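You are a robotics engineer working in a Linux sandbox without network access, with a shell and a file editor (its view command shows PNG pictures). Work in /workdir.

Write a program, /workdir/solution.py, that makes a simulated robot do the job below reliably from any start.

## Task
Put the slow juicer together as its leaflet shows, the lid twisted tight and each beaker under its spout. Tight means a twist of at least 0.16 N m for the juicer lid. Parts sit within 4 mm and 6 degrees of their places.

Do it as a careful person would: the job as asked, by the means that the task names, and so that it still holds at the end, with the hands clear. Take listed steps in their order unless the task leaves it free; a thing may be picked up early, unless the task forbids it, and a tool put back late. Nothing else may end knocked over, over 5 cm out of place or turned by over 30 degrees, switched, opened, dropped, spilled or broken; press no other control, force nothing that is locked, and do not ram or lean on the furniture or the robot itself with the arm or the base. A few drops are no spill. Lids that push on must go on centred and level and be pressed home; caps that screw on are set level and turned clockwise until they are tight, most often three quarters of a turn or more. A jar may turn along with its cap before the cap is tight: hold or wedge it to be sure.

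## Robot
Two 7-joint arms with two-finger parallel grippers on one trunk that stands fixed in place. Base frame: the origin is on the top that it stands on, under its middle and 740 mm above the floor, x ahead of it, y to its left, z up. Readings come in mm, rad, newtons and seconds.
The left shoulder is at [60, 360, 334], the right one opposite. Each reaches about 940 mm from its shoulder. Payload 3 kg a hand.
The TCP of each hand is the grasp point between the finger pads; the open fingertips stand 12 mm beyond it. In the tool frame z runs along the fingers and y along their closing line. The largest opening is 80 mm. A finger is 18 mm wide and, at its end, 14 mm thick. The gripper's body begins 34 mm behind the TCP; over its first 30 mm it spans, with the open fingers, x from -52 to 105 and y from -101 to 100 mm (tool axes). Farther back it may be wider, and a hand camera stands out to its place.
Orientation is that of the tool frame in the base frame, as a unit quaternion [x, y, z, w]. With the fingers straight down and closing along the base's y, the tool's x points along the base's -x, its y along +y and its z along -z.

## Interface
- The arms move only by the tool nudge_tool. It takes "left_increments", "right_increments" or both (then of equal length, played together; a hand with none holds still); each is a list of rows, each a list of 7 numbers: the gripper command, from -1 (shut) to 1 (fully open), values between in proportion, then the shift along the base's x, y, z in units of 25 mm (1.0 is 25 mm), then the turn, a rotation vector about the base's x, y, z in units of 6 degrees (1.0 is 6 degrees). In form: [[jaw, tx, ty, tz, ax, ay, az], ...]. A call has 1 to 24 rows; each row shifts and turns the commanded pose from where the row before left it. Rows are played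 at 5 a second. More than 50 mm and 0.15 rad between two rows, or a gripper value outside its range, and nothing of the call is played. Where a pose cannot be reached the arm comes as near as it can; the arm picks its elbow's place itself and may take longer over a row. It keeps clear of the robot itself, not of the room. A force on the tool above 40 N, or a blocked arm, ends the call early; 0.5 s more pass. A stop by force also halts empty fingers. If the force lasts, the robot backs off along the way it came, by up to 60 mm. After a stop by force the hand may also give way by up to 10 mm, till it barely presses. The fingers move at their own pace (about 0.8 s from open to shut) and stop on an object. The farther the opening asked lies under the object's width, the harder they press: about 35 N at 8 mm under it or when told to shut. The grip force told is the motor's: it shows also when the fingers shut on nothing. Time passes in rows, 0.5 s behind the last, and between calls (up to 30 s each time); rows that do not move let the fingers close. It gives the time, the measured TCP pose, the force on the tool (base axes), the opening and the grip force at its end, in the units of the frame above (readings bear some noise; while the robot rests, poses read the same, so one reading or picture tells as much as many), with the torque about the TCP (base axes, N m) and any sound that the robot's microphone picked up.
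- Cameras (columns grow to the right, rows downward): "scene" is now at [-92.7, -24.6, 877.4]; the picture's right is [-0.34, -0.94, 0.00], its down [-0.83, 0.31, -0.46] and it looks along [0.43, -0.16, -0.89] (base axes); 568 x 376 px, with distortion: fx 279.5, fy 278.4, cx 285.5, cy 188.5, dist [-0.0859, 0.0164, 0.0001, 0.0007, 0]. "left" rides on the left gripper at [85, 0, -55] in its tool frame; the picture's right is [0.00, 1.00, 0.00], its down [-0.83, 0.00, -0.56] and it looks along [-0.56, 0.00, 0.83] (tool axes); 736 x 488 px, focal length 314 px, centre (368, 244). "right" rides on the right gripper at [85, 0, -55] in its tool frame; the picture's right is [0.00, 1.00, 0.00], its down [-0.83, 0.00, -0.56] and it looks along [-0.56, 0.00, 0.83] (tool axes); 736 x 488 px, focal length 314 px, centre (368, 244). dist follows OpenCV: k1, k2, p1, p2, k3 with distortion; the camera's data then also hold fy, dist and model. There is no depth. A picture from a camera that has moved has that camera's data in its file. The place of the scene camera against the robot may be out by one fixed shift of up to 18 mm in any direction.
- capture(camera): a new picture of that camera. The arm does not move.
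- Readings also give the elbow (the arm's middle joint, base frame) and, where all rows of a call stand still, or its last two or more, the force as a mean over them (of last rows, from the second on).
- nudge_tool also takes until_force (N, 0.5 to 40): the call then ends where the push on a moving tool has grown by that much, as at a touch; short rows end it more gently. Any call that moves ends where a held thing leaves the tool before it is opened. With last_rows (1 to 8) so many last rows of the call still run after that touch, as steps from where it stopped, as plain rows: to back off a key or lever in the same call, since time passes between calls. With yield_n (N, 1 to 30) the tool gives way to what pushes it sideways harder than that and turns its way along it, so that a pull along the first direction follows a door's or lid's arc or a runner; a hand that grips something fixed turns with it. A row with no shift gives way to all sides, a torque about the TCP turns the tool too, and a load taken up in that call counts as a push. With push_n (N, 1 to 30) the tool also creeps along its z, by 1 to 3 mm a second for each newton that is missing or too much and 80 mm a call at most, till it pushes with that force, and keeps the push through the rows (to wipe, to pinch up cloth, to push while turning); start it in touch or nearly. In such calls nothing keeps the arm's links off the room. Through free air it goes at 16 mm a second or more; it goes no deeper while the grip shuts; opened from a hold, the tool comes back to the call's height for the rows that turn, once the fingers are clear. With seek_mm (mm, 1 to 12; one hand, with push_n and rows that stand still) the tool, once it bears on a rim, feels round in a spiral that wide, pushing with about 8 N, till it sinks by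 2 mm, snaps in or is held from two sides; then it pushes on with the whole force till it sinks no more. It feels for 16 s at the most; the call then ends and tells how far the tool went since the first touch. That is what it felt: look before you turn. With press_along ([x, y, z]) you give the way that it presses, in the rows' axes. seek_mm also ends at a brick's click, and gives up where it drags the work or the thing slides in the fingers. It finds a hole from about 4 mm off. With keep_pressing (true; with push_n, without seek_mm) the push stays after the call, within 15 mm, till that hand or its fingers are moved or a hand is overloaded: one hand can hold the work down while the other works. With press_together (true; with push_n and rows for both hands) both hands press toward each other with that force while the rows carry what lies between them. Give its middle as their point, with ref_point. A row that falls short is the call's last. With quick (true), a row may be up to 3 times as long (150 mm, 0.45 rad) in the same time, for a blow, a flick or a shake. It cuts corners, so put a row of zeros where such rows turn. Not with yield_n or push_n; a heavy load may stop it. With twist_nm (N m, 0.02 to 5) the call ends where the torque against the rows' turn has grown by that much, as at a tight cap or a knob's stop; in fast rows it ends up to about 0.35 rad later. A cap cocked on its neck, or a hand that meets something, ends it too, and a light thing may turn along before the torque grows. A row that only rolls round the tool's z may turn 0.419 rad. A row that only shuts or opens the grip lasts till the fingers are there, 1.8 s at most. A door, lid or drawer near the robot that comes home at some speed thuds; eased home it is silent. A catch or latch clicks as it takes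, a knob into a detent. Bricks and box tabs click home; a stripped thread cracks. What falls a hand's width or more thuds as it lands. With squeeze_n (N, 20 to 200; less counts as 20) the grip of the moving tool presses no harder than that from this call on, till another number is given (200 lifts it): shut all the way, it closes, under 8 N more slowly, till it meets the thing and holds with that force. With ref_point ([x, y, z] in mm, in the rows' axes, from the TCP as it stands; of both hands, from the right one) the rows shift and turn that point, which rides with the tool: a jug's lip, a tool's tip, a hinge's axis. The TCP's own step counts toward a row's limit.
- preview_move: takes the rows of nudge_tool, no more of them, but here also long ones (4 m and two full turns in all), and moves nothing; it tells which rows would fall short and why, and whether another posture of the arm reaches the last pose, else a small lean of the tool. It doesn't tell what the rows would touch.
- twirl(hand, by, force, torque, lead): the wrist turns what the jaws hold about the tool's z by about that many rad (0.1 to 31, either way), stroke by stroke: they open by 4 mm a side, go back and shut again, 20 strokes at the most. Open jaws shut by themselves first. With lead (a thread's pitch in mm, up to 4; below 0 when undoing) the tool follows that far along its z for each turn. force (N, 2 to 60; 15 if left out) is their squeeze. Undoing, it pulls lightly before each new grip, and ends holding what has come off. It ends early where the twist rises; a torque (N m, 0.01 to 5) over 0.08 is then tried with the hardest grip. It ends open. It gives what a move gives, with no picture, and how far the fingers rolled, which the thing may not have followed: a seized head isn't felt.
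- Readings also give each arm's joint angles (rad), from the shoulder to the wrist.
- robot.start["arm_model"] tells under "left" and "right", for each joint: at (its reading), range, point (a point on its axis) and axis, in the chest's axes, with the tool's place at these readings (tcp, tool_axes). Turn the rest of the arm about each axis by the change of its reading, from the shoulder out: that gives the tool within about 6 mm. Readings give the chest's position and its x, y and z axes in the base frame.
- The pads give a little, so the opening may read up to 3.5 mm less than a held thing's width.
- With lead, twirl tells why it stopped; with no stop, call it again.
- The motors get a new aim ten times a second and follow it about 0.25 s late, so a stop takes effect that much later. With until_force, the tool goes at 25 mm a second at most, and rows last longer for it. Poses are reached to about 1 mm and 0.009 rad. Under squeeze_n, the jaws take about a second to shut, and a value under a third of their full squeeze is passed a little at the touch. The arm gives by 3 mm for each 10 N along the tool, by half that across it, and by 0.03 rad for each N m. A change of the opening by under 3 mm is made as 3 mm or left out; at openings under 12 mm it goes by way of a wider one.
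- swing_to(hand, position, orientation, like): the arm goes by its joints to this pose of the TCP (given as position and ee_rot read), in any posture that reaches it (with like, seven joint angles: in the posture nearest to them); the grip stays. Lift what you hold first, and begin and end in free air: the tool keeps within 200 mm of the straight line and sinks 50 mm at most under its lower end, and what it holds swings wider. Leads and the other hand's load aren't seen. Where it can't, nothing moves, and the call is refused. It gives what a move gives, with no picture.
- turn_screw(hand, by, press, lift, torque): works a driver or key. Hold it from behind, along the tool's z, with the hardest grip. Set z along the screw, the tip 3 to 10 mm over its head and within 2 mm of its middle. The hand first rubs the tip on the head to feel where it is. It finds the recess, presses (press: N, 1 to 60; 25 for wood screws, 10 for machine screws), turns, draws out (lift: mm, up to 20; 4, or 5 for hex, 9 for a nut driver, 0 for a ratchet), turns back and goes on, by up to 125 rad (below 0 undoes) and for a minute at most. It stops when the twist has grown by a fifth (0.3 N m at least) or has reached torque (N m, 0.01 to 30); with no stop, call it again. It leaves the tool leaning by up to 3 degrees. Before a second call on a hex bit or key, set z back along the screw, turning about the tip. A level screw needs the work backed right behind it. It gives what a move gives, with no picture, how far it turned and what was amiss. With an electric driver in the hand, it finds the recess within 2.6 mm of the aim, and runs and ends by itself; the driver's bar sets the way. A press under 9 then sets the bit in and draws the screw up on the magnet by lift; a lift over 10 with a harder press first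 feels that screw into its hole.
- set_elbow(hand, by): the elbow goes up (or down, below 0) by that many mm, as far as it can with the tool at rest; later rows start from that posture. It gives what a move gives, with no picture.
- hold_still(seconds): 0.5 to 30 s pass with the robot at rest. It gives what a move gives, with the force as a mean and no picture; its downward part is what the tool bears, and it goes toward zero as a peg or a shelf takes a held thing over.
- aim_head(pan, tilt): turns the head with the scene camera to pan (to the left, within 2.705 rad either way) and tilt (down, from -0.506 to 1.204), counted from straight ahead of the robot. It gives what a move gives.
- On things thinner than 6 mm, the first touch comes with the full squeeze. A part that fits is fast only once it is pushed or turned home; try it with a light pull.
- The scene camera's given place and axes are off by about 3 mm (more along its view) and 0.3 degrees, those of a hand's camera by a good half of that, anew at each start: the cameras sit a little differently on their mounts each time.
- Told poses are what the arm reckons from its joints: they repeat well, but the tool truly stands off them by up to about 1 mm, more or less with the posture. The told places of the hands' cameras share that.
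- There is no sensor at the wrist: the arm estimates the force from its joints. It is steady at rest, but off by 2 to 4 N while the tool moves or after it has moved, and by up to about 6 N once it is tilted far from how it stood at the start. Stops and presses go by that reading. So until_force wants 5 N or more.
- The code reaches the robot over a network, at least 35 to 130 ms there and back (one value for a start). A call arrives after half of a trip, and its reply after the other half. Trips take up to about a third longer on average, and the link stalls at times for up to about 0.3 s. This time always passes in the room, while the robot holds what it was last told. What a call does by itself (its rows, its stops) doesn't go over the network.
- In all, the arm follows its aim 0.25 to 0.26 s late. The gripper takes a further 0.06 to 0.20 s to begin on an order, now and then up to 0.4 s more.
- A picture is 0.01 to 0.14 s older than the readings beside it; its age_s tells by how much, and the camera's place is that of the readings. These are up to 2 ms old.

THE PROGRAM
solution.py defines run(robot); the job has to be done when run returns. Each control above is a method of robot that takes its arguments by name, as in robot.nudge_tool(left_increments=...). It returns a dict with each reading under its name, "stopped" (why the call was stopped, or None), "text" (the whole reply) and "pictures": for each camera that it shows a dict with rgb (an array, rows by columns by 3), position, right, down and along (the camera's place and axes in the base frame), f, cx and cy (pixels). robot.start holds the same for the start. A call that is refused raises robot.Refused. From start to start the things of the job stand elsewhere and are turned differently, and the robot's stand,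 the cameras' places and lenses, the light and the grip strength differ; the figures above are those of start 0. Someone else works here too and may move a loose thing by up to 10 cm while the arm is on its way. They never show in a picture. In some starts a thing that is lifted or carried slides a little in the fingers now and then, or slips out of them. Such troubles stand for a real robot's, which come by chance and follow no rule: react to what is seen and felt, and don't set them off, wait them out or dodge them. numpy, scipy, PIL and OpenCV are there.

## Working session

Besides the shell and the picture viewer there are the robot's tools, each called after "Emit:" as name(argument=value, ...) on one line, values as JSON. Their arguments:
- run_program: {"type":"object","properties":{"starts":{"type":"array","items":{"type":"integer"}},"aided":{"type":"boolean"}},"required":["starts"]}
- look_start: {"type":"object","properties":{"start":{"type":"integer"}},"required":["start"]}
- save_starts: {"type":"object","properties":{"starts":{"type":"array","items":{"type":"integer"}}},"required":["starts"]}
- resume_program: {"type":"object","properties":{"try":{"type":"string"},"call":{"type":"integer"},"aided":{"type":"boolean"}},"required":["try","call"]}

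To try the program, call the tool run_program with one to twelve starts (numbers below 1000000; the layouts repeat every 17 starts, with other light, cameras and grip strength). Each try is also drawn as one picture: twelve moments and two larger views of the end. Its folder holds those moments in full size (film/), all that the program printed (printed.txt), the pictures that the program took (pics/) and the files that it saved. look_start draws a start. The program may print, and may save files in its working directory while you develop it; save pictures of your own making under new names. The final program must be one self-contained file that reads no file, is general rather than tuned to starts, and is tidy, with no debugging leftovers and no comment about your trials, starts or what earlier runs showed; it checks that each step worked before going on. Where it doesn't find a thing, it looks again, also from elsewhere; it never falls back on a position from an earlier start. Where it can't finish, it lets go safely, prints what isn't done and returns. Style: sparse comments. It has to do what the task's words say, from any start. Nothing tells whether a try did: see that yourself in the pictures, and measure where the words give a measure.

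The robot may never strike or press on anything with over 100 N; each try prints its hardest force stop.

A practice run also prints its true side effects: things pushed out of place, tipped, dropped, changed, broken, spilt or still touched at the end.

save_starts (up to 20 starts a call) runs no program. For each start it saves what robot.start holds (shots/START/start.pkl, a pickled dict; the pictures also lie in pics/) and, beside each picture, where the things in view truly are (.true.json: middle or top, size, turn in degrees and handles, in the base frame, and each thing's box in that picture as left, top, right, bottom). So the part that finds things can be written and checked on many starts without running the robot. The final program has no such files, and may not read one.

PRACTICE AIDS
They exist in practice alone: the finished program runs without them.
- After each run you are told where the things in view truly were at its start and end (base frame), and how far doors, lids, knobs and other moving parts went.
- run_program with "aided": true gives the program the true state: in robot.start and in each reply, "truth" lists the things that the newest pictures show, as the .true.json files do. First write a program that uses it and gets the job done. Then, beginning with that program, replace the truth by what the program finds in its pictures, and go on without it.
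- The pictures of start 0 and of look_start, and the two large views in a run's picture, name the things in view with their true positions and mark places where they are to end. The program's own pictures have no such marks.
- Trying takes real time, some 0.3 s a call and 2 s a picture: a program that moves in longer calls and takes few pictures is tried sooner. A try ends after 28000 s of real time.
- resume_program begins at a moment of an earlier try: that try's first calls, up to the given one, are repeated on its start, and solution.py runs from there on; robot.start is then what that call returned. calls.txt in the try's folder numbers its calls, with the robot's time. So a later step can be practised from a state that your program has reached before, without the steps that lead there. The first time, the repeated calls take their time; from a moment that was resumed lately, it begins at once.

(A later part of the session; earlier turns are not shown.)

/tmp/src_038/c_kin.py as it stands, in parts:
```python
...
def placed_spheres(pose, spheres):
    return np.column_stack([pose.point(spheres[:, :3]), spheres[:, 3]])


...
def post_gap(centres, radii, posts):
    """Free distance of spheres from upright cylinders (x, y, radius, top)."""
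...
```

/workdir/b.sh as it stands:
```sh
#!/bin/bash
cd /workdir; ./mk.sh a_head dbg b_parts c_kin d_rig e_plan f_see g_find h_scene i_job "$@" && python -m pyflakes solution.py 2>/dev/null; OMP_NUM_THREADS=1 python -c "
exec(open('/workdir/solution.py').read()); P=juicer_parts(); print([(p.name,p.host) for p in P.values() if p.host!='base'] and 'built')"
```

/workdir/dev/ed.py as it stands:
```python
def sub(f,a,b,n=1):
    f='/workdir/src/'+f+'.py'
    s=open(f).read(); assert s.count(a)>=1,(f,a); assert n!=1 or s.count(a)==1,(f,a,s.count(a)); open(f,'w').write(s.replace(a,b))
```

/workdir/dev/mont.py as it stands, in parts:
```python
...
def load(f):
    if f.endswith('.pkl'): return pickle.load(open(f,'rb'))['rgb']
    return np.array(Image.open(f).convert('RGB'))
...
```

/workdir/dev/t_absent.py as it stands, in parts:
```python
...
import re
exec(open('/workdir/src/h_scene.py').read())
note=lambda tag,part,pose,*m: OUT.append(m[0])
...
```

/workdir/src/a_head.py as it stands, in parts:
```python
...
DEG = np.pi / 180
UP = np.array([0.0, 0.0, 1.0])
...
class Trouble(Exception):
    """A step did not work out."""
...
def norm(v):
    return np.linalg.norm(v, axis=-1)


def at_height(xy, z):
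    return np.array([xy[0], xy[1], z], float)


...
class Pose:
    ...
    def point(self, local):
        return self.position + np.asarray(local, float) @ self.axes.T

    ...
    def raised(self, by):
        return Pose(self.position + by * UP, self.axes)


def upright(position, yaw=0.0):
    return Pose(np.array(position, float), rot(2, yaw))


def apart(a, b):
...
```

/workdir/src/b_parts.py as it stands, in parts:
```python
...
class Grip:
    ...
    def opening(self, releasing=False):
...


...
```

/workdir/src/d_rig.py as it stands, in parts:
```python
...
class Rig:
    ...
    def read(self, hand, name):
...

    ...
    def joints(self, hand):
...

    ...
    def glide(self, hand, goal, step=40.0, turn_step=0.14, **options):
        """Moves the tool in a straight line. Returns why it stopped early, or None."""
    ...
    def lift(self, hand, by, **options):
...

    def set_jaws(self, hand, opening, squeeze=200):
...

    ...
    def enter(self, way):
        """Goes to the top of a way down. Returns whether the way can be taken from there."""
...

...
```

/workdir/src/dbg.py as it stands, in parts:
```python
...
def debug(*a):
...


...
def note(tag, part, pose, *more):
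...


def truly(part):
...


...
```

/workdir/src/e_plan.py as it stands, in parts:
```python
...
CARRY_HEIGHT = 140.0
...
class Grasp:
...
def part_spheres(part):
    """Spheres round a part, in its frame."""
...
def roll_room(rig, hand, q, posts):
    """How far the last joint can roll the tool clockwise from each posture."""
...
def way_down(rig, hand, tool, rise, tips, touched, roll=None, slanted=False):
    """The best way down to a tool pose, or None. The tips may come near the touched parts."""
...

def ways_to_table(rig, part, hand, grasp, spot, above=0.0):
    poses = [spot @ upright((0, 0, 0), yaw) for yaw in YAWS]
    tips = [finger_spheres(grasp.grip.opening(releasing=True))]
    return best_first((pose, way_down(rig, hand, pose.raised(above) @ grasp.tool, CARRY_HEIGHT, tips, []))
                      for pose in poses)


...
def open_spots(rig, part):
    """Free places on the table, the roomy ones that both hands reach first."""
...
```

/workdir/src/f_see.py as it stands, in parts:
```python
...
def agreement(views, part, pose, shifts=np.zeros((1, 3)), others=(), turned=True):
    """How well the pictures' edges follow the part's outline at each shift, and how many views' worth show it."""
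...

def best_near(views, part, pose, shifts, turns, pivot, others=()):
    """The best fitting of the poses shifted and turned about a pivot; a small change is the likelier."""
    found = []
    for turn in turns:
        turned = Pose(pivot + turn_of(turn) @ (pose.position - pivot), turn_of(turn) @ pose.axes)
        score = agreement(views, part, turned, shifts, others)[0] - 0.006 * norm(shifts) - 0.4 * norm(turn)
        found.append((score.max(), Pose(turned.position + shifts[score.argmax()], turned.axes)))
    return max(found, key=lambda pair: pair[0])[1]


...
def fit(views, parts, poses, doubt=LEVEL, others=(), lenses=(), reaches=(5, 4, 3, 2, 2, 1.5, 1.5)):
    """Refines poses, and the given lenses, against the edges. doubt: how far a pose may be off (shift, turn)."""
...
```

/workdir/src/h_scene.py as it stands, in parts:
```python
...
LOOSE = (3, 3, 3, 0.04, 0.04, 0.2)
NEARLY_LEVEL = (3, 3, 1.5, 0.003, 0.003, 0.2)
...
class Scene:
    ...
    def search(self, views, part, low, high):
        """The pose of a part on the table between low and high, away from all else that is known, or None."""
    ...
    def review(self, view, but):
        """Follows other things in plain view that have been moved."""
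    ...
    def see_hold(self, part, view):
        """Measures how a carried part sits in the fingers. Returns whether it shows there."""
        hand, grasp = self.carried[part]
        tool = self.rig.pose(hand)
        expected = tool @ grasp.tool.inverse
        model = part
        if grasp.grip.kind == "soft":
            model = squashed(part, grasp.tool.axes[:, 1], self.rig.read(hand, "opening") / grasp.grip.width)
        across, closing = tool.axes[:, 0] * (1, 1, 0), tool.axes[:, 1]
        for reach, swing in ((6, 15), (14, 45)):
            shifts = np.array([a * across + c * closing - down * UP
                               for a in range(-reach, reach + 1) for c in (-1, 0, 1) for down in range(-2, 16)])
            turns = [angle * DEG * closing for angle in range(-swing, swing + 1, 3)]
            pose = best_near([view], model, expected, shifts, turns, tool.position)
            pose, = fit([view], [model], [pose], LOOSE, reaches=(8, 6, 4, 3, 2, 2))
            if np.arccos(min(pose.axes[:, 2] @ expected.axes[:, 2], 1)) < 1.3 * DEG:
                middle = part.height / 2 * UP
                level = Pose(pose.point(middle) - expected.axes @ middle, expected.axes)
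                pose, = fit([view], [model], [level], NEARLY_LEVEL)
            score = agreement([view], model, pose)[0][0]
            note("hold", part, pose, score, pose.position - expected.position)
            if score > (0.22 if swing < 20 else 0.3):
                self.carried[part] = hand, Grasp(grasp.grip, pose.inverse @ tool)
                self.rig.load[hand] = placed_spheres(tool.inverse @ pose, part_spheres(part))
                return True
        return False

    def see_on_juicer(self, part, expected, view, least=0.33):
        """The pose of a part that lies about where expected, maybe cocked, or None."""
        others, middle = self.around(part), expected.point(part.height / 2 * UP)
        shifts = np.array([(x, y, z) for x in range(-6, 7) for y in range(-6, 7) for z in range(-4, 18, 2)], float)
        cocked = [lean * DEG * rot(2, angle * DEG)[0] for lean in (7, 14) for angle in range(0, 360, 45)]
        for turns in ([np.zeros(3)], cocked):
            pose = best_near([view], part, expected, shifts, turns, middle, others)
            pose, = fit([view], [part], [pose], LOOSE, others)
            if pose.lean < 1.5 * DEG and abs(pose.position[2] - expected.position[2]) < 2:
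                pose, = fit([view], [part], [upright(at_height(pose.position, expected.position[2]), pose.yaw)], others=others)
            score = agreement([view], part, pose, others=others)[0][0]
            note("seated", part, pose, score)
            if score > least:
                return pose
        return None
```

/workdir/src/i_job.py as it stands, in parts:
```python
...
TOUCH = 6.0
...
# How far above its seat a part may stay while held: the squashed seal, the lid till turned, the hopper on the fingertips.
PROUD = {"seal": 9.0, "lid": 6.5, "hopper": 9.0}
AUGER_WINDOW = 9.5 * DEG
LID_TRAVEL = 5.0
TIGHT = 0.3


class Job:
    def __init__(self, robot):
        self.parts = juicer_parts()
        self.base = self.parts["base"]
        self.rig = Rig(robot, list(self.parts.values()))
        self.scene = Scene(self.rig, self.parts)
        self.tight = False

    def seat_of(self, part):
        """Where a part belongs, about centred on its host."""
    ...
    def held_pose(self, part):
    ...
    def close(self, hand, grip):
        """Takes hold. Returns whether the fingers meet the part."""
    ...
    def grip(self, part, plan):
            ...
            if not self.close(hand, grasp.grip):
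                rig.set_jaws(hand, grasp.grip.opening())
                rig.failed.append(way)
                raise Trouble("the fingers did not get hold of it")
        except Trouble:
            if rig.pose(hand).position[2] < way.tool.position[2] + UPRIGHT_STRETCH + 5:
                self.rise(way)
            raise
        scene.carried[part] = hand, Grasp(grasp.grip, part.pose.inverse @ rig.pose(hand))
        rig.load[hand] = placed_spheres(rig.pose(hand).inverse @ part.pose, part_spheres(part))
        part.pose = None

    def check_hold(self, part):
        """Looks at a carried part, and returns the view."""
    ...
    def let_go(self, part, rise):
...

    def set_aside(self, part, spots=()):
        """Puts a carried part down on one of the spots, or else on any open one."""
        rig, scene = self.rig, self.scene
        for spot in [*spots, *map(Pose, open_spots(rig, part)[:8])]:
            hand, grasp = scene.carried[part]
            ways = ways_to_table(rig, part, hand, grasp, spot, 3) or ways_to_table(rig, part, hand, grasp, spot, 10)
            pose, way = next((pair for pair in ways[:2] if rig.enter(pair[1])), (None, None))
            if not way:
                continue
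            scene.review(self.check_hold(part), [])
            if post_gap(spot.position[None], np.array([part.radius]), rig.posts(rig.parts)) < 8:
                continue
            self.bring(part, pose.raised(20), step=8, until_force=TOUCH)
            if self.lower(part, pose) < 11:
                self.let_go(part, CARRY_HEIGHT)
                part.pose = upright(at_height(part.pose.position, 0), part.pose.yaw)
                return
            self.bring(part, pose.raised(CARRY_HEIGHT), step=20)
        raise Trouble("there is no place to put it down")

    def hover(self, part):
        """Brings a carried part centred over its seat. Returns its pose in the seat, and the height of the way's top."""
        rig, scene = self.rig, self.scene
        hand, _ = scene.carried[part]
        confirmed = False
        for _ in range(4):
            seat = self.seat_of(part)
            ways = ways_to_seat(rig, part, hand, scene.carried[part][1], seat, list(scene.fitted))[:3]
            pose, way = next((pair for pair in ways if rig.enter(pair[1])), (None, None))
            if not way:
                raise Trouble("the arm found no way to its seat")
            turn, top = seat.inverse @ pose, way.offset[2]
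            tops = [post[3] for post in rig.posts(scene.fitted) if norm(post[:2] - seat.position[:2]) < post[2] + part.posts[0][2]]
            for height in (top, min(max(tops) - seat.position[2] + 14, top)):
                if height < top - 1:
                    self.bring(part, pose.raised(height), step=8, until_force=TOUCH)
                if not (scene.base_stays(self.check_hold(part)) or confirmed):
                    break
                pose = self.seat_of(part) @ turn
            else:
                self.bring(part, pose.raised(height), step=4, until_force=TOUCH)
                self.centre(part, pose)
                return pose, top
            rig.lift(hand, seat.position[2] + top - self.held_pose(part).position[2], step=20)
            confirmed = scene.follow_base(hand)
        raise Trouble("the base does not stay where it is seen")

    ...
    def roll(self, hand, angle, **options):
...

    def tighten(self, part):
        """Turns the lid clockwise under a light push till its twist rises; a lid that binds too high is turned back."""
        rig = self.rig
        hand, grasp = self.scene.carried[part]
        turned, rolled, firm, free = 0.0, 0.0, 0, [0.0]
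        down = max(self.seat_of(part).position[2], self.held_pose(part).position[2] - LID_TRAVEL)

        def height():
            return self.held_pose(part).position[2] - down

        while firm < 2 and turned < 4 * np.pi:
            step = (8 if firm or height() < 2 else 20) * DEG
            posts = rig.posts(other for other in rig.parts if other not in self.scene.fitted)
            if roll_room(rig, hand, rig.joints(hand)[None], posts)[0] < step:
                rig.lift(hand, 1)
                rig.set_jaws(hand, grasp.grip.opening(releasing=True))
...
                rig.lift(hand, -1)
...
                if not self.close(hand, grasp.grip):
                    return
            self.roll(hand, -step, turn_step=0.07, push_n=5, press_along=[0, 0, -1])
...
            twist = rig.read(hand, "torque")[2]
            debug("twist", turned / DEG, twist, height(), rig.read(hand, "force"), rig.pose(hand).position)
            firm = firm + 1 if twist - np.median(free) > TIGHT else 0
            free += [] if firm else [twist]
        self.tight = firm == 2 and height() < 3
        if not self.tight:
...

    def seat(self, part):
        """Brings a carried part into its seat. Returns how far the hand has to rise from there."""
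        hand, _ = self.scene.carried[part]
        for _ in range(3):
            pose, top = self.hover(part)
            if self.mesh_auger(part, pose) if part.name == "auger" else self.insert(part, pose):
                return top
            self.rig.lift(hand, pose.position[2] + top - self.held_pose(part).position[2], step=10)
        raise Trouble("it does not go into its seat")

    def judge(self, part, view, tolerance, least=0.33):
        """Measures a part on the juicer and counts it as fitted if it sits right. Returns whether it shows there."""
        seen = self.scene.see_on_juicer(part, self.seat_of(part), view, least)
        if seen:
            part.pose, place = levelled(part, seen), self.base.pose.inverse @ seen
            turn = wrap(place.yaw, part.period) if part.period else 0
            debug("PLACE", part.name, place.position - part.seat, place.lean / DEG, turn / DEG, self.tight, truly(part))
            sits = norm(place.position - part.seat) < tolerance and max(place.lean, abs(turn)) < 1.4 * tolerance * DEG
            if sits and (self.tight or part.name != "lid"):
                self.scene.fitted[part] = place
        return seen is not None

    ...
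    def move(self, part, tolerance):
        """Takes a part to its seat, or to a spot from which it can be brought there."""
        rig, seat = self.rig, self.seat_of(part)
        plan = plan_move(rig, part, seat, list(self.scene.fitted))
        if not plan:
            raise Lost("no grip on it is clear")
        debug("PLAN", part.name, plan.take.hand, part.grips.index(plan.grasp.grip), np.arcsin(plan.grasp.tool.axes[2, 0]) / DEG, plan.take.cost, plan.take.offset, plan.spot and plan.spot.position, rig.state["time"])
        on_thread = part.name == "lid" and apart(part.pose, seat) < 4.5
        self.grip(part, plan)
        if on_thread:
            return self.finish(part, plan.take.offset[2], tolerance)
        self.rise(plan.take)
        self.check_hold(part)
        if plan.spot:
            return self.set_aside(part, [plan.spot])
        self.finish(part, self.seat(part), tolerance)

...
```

Emit:
resume_program(try="runs/039_start16", call=398, aided=true)

```text
start 16: the program ran to its end; ended at 570 s after 15 calls; force stops 0; side effects: jc lid is still touched; picture: runs/040_start16/film.png
truly, at the start (base frame, mm): juicer base middle [423.0, -76.0, 67.0], turned -94.0 degrees; juice beaker middle [255.0, 364.0, 38.0], turned 57.0 degrees; foam strainer middle [70.0, 227.0, 12.0], turned 15.0 degrees; pulp beaker middle [388.0, 442.0, 40.0], turned -26.0 degrees; shaft seal middle [185.0, -112.0, 5.0], turned 10.0 degrees; wiper cage middle [190.0, 156.0, 29.0], turned -106.0 degrees; pusher middle [208.0, -308.0, 41.0], turned 22.0 degrees; sieve cone middle [179.0, -9.0, 35.0], turned -169.0 degrees; auger middle [320.0, -308.0, 37.0], turned 156.0 degrees; juicing bowl middle [407.0, 217.0, 25.0], turned -93.0 degrees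; juicer lid middle [467.0, -374.0, 46.0], turned 17.0 degrees; juicer leaflet middle [636.0, 185.0, 133.0], turned -90.0 degrees
truly, at the end (base frame, mm): juicer base middle [423.0, -76.0, 67.0], turned -94.0 degrees; juice beaker middle [416.0, -178.0, 45.0], turned -66.0 degrees; foam strainer middle [416.0, -178.0, 79.0], turned -63.0 degrees; pulp beaker middle [428.0, 26.0, 47.0], turned -106.0 degrees; shaft seal middle [422.0, -76.0, 109.0], turned 158.0 degrees; wiper cage middle [423.0, -75.0, 133.0], turned -94.0 degrees; pusher middle [208.0, -308.0, 41.0], turned 22.0 degrees; sieve cone middle [422.0, -75.0, 139.0], turned 157.0 degrees; auger middle [423.0, -75.0, 151.0], turned 145.0 degrees; juicing bowl middle [431.0, -75.0, 125.0], turned -95.0 degrees; juicer lid middle [423.0, -74.0, 186.0], turned -20.0 degrees; juicer leaflet middle [636.0, 185.0, 133.0], turned -90.0 degrees
start [425.1 -77.  220.9] F [-1.1 -0.5  1.5] T [0.12, -0.25, 0.24] q [ 0.1 -0.1  0.6  2.5  0.1  0.7 -2.5] {}
still [425.1 -77.  220.9] F [-1.2 -0.6  1.4] T [0.12, -0.22, 0.25] q [ 0.1 -0.1  0.6  2.5  0.1  0.7 -2.5] {}
0 [425.  -77.3 220.4] F [-2.7 -1.   4.2] T [0.07, -0.25, 0.42] q [ 0.1 -0.1  0.6  2.5  0.1  0.7 -2.1] {}
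1 [425.2 -76.7 220.1] F [-1.9 -2.   5.7] T [0.01, -0.15, 0.26] q [ 0.1 -0.1  0.6  2.5  0.1  0.7 -1.8] {}
2 [424.7 -76.9 219.6] F [-2.9 -0.4  3.7] T [0.13, -0.1, 0.5] q [ 0.1 -0.1  0.6  2.5  0.1  0.7 -1.4] {}
3 [425.  -76.9 219.2] F [-3.8 -0.8  2.2] T [0.21, -0.02, 0.33] q [ 0.  -0.1  0.6  2.5  0.1  0.7 -1.1] {}
4 [424.6 -77.  218.8] F [-4.3 -0.9  3.8] T [0.09, 0.39, 0.49] q [ 0.  -0.1  0.6  2.5  0.1  0.7 -0.7] {}
5 [424.1 -76.7 218.7] F [-4.5 -1.   3.2] T [0.16, 0.36, 0.42] q [ 0.  -0.1  0.7  2.5  0.1  0.7 -0.4] {}
6 [424.3 -76.5 218.4] F [-5.1 -0.1  5.4] T [0.11, 0.12, 0.31] q [-0.  -0.1  0.7  2.5  0.1  0.7 -0. ] {}
7 [424.9 -76.9 218.2] F [-4.2  1.6  3.7] T [0.13, -0.02, 0.36] q [-0.  -0.1  0.7  2.5  0.1  0.7  0.3] {}
8 [424.6 -76.6 217.9] F [-2.7  2.8  2.5] T [0.17, -0.08, 0.28] q [-0.  -0.1  0.7  2.5  0.1  0.7  0.4] {}
9 [424.9 -76.5 217.9] F [-3.4  2.4  2.6] T [0.17, 0.07, 0.39] q [-0.  -0.1  0.7  2.5  0.1  0.7  0.6] {}
10 [424.8 -75.7 217.7] F [-3.4  1.5  2.3] T [0.25, 0.0, 0.68] q [-0.1 -0.1  0.7  2.5  0.1  0.7  0.7] {}
11 [425.2 -75.5 217.2] F [-2.2  2.1  2.7] T [0.23, -0.04, 0.76] q [-0.1 -0.1  0.7  2.5  0.1  0.7  0.8] {}
12 [425.3 -75.8 217.1] F [-0.8  5.1  3.4] T [0.09, 0.04, 0.6] q [-0.1 -0.1  0.7  2.5  0.1  0.7  1. ] {}
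13 [425.7 -76.1 216.7] F [-0.9  1.3  3.8] T [0.18, 0.0, 0.56] q [-0.1 -0.1  0.7  2.5  0.1  0.7  1.1] {}
time: 569.9
left_position: [396.9, 360.3, 671.0]
left_ee_rot: [0.003, 1.0, -0.001, 0.001]
left_force: [-1.1, 0.6, -0.6]
left_torque: [-0.08, -0.28, 0.29]
left_opening: 33.1
left_grasp_force: 0.1
left_joint angles: [-0.003, -0.48, 0.0, 1.651, 0.003, 1.97, -0.007]
left_elbow: [-13.0, 359.9, 651.8]
right_position: [425.7, -76.1, 216.7]
right_ee_rot: [0.271, 0.962, 0.001, -0.003]
right_force: [-0.9, 1.3, 3.8]
right_torque: [0.18, 0.0, 0.56]
right_opening: 42.8
right_grasp_force: 19.2
right_joint angles: [-0.08, -0.103, 0.744, 2.489, 0.11, 0.735, 1.127]
right_elbow: [92.1, -307.0, 655.0]
right joints allow a turn about the tool's z of: [0.873, -4.712]
chest position: [0.1, -0.0, 334.0]
chest axes: [[1.0, 0.0, 0.0], [0.0, 1.0, 0.0], [0.0, 0.0, 1.0]]
head pan, tilt: [-0.227, 1.161]
```

```bash
cd /workdir && cat > /tmp/e4.py <<'EOF'
exec(open('/workdir/dev/ed.py').read())
s=open('/workdir/src/i_job.py').read()
a=s.index('    def tighten(self, part):'); b=s.index('    def seat(self, part):')
s=s[:a]+'''    def tighten(self, part):
        """Turns the lid clockwise under a light push till its twist has risen; one that stays high is turned back."""
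        rig = self.rig
        hand, grasp = self.scene.carried[part]
        down = max(self.seat_of(part).position[2], self.held_pose(part).position[2] - THREAD_DEPTH)
        turned, rolled, firm = 0.0, 0.0, False
        free, twists = [rig.read(hand, "torque")[2]], []
        self.lid = "on the thread"
        while not firm and turned < 3 * THREAD_TURN:
            step = (20 if turned < 0.75 * THREAD_TURN else 8) * DEG
            posts = rig.posts(other for other in rig.parts if other not in self.scene.fitted)
            if roll_room(rig, hand, rig.joints(hand)[None], posts)[0] < step:
                rig.lift(hand, 1)
                rig.set_jaws(hand, grasp.grip.opening(releasing=True))
                self.roll(hand, min(rolled, 2.0), turn_step=0.3)
                rig.lift(hand, -1)
                rolled = max(rolled - 2.0, 0)
                if not self.close(hand, grasp.grip):
                    return
            self.roll(hand, -step, turn_step=0.07, push_n=5, press_along=[0, 0, -1])
            turned, rolled = turned + step, rolled + step
            twists.append(rig.read(hand, "torque")[2])
            height = self.held_pose(part).position[2] - down
            free += twists[-1:] * (height > 1)
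            firm = turned > 1.08 * THREAD_TURN and np.mean(twists[-3:]) - np.median(free) > TIGHT
            debug("twist", turned / DEG, twists[-1], height, rig.read(hand, "force"), rig.pose(hand).position)
        if firm and height < 1.5:
            self.lid = "tight"
        else:
            self.roll(hand, rolled, turn_step=0.1, push_n=2, press_along=[0, 0, -1])
            self.lid = "off"

'''+s[b:]
a=s.index('    def set_aside(self, part, spots=()):'); b=s.index('    def hover(self, part):')
s=s[:a]+'''    def set_aside(self, part, spots=()):
        """Puts a carried part down on one of the spots, or else on any open one."""
        rig, scene = self.rig, self.scene
        for spot in [*spots, *map(Pose, open_spots(rig, part)[:8])]:
            hand, grasp = scene.carried[part]
            ways = ways_to_table(rig, part, hand, grasp, spot) or ways_to_table(rig, part, hand, self.as_picked, spot)
            way = next((way for _, way in ways[:2] if rig.enter(way)), None)
            if not way:
                continue
            scene.review(self.check_hold(part), [])
            if post_gap(spot.position[None], np.array([part.radius]), rig.posts(rig.parts)) < 8:
                continue
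            if not rig.glide(hand, way.tool.raised(25), step=8, until_force=TOUCH):
                rig.glide(hand, way.tool.raised(-3), step=4, until_force=TOUCH)
            height = rig.pose(hand).position[2] - way.tool.position[2]
            debug("put down", part.name, height)
            if height < 22:
                self.let_go(part, CARRY_HEIGHT - height)
                part.pose = upright(at_height(part.pose.position, 0), part.pose.yaw)
                return
            rig.lift(hand, CARRY_HEIGHT - height, step=20)
        raise Trouble("there is no place to put it down")

'''+s[b:]
open('/workdir/src/i_job.py','w').write(s)
sub('i_job','LID_TRAVEL = 5.0\nTIGHT = 0.3\n','THREAD_DEPTH, THREAD_TURN = 3.3, np.pi\nTIGHT = 0.25\n')
sub('i_job','        self.tight = False\n','        self.as_picked = None\n        self.lid = "off"\n')
sub('i_job','''        scene.carried[part] = hand, Grasp(grasp.grip, part.pose.inverse @ rig.pose(hand))
''','''        self.as_picked = grasp
        scene.carried[part] = hand, Grasp(grasp.grip, part.pose.inverse @ rig.pose(hand))
''')
sub('i_job','''        on_thread = part.name == "lid" and apart(part.pose, seat) < 4.5
        self.grip(part, plan)
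        if on_thread:''','''        self.grip(part, plan)
        if part.name == "lid" and self.lid != "off":''')
sub('i_job','''        seen = self.scene.see_on_juicer(part, self.seat_of(part), view, least)
''','''        seat = self.seat_of(part)
        seen = self.scene.see_on_juicer(part, seat, view, least)
''')
sub('i_job','turn / DEG, self.tight, truly(part))','turn / DEG, self.lid, truly(part))')
sub('i_job','''            sits = norm(place.position - part.seat) < tolerance and max(place.lean, abs(turn)) < 1.4 * tolerance * DEG
            if sits and (self.tight or part.name != "lid"):''','''            sits = apart(seen, seat) < tolerance and max(place.lean, abs(turn)) < 1.4 * tolerance * DEG
            if sits and (part.name != "lid" or self.lid == "tight"):''')
sub('i_job','"lid": 6.5','"lid": 5.5')
sub('e_plan','def ways_to_table(rig, part, hand, grasp, spot, above=0.0):','def ways_to_table(rig, part, hand, grasp, spot):')
sub('e_plan','''way_down(rig, hand, pose.raised(above) @ grasp.tool, CARRY_HEIGHT, tips, []))
                      for pose in poses)''','''way_down(rig, hand, pose @ grasp.tool, CARRY_HEIGHT, tips, [])) for pose in poses)''')
s=open('/workdir/src/h_scene.py').read()
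a=s.index('        for reach, swing in ((6, 15), (14, 45)):'); b=s.index('    def see_on_juicer(')
s=s[:a]+'''        best, score = None, 0.14
        for reach, swing in ((6, 15), (14, 45)):
            shifts = np.array([a * across + c * closing - down * UP
                               for a in range(-reach, reach + 1) for c in (-1, 0, 1) for down in range(-2, 16)])
            turns = [angle * DEG * closing for angle in range(-swing, swing + 1, 3)]
            pose = best_near([view], model, expected, shifts, turns, tool.position, bias=6 / reach)
            pose, = fit([view], [model], [pose], LOOSE, reaches=(8, 6, 4, 3, 2, 2))
            if np.arccos(min(pose.axes[:, 2] @ expected.axes[:, 2], 1)) < 1.3 * DEG:
                middle = part.height / 2 * UP
                level = Pose(pose.point(middle) - expected.axes @ middle, expected.axes)
                pose, = fit([view], [model], [level], NEARLY_LEVEL)
            merit_ = agreement([view], model, pose)[0][0]
            note("hold", part, pose, merit_, pose.position - expected.position)
            if merit_ > score + 0.08:
                best, score = pose, merit_
            if score > 0.3:
                break
        if best:
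            self.carried[part] = hand, Grasp(grasp.grip, best.inverse @ tool)
            self.rig.load[hand] = placed_spheres(tool.inverse @ best, part_spheres(part))
        return best is not None

'''+s[b:]
s=s.replace('merit_','match')
open('/workdir/src/h_scene.py','w').write(s)
sub('f_see','def best_near(views, part, pose, shifts, turns, pivot, others=()):','def best_near(views, part, pose, shifts, turns, pivot, others=(), bias=1.0):')
sub('f_see','[0] - 0.006 * norm(shifts) - 0.4 * norm(turn)','[0] - bias * (0.006 * norm(shifts) + 0.4 * norm(turn))')
EOF
python /tmp/e4.py; ./b.sh
cat > dev/final.py <<'EOF'
import sys,re,numpy as np
for run in sys.argv[1:]:
    L=open(f'/workdir/runs/{run}/debug.txt').read().splitlines()
    tw=[l.split() for l in L if l.startswith('twist')]
    out=[]
    for l in L:
        if l.startswith('PLACE'):
            m=re.search(r"array\(\[(.*?)\]",l)
            if m: out.append('%s %.1f'%(l.split()[1][:4],np.linalg.norm([float(x) for x in m[1].split(',')])))
    print(run,' '.join(out),'| twist',' '.join(f'{float(t[1]):.0f}:{t[2]}' for t in tw[2:3]+tw[-3:]))
    for l in L:
        if re.match('TROUBLE|STOP|SLIP|refused|swing|no route|way barred|stopped',l): print('    ',l[:170])
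EOF
```

```text
built
```

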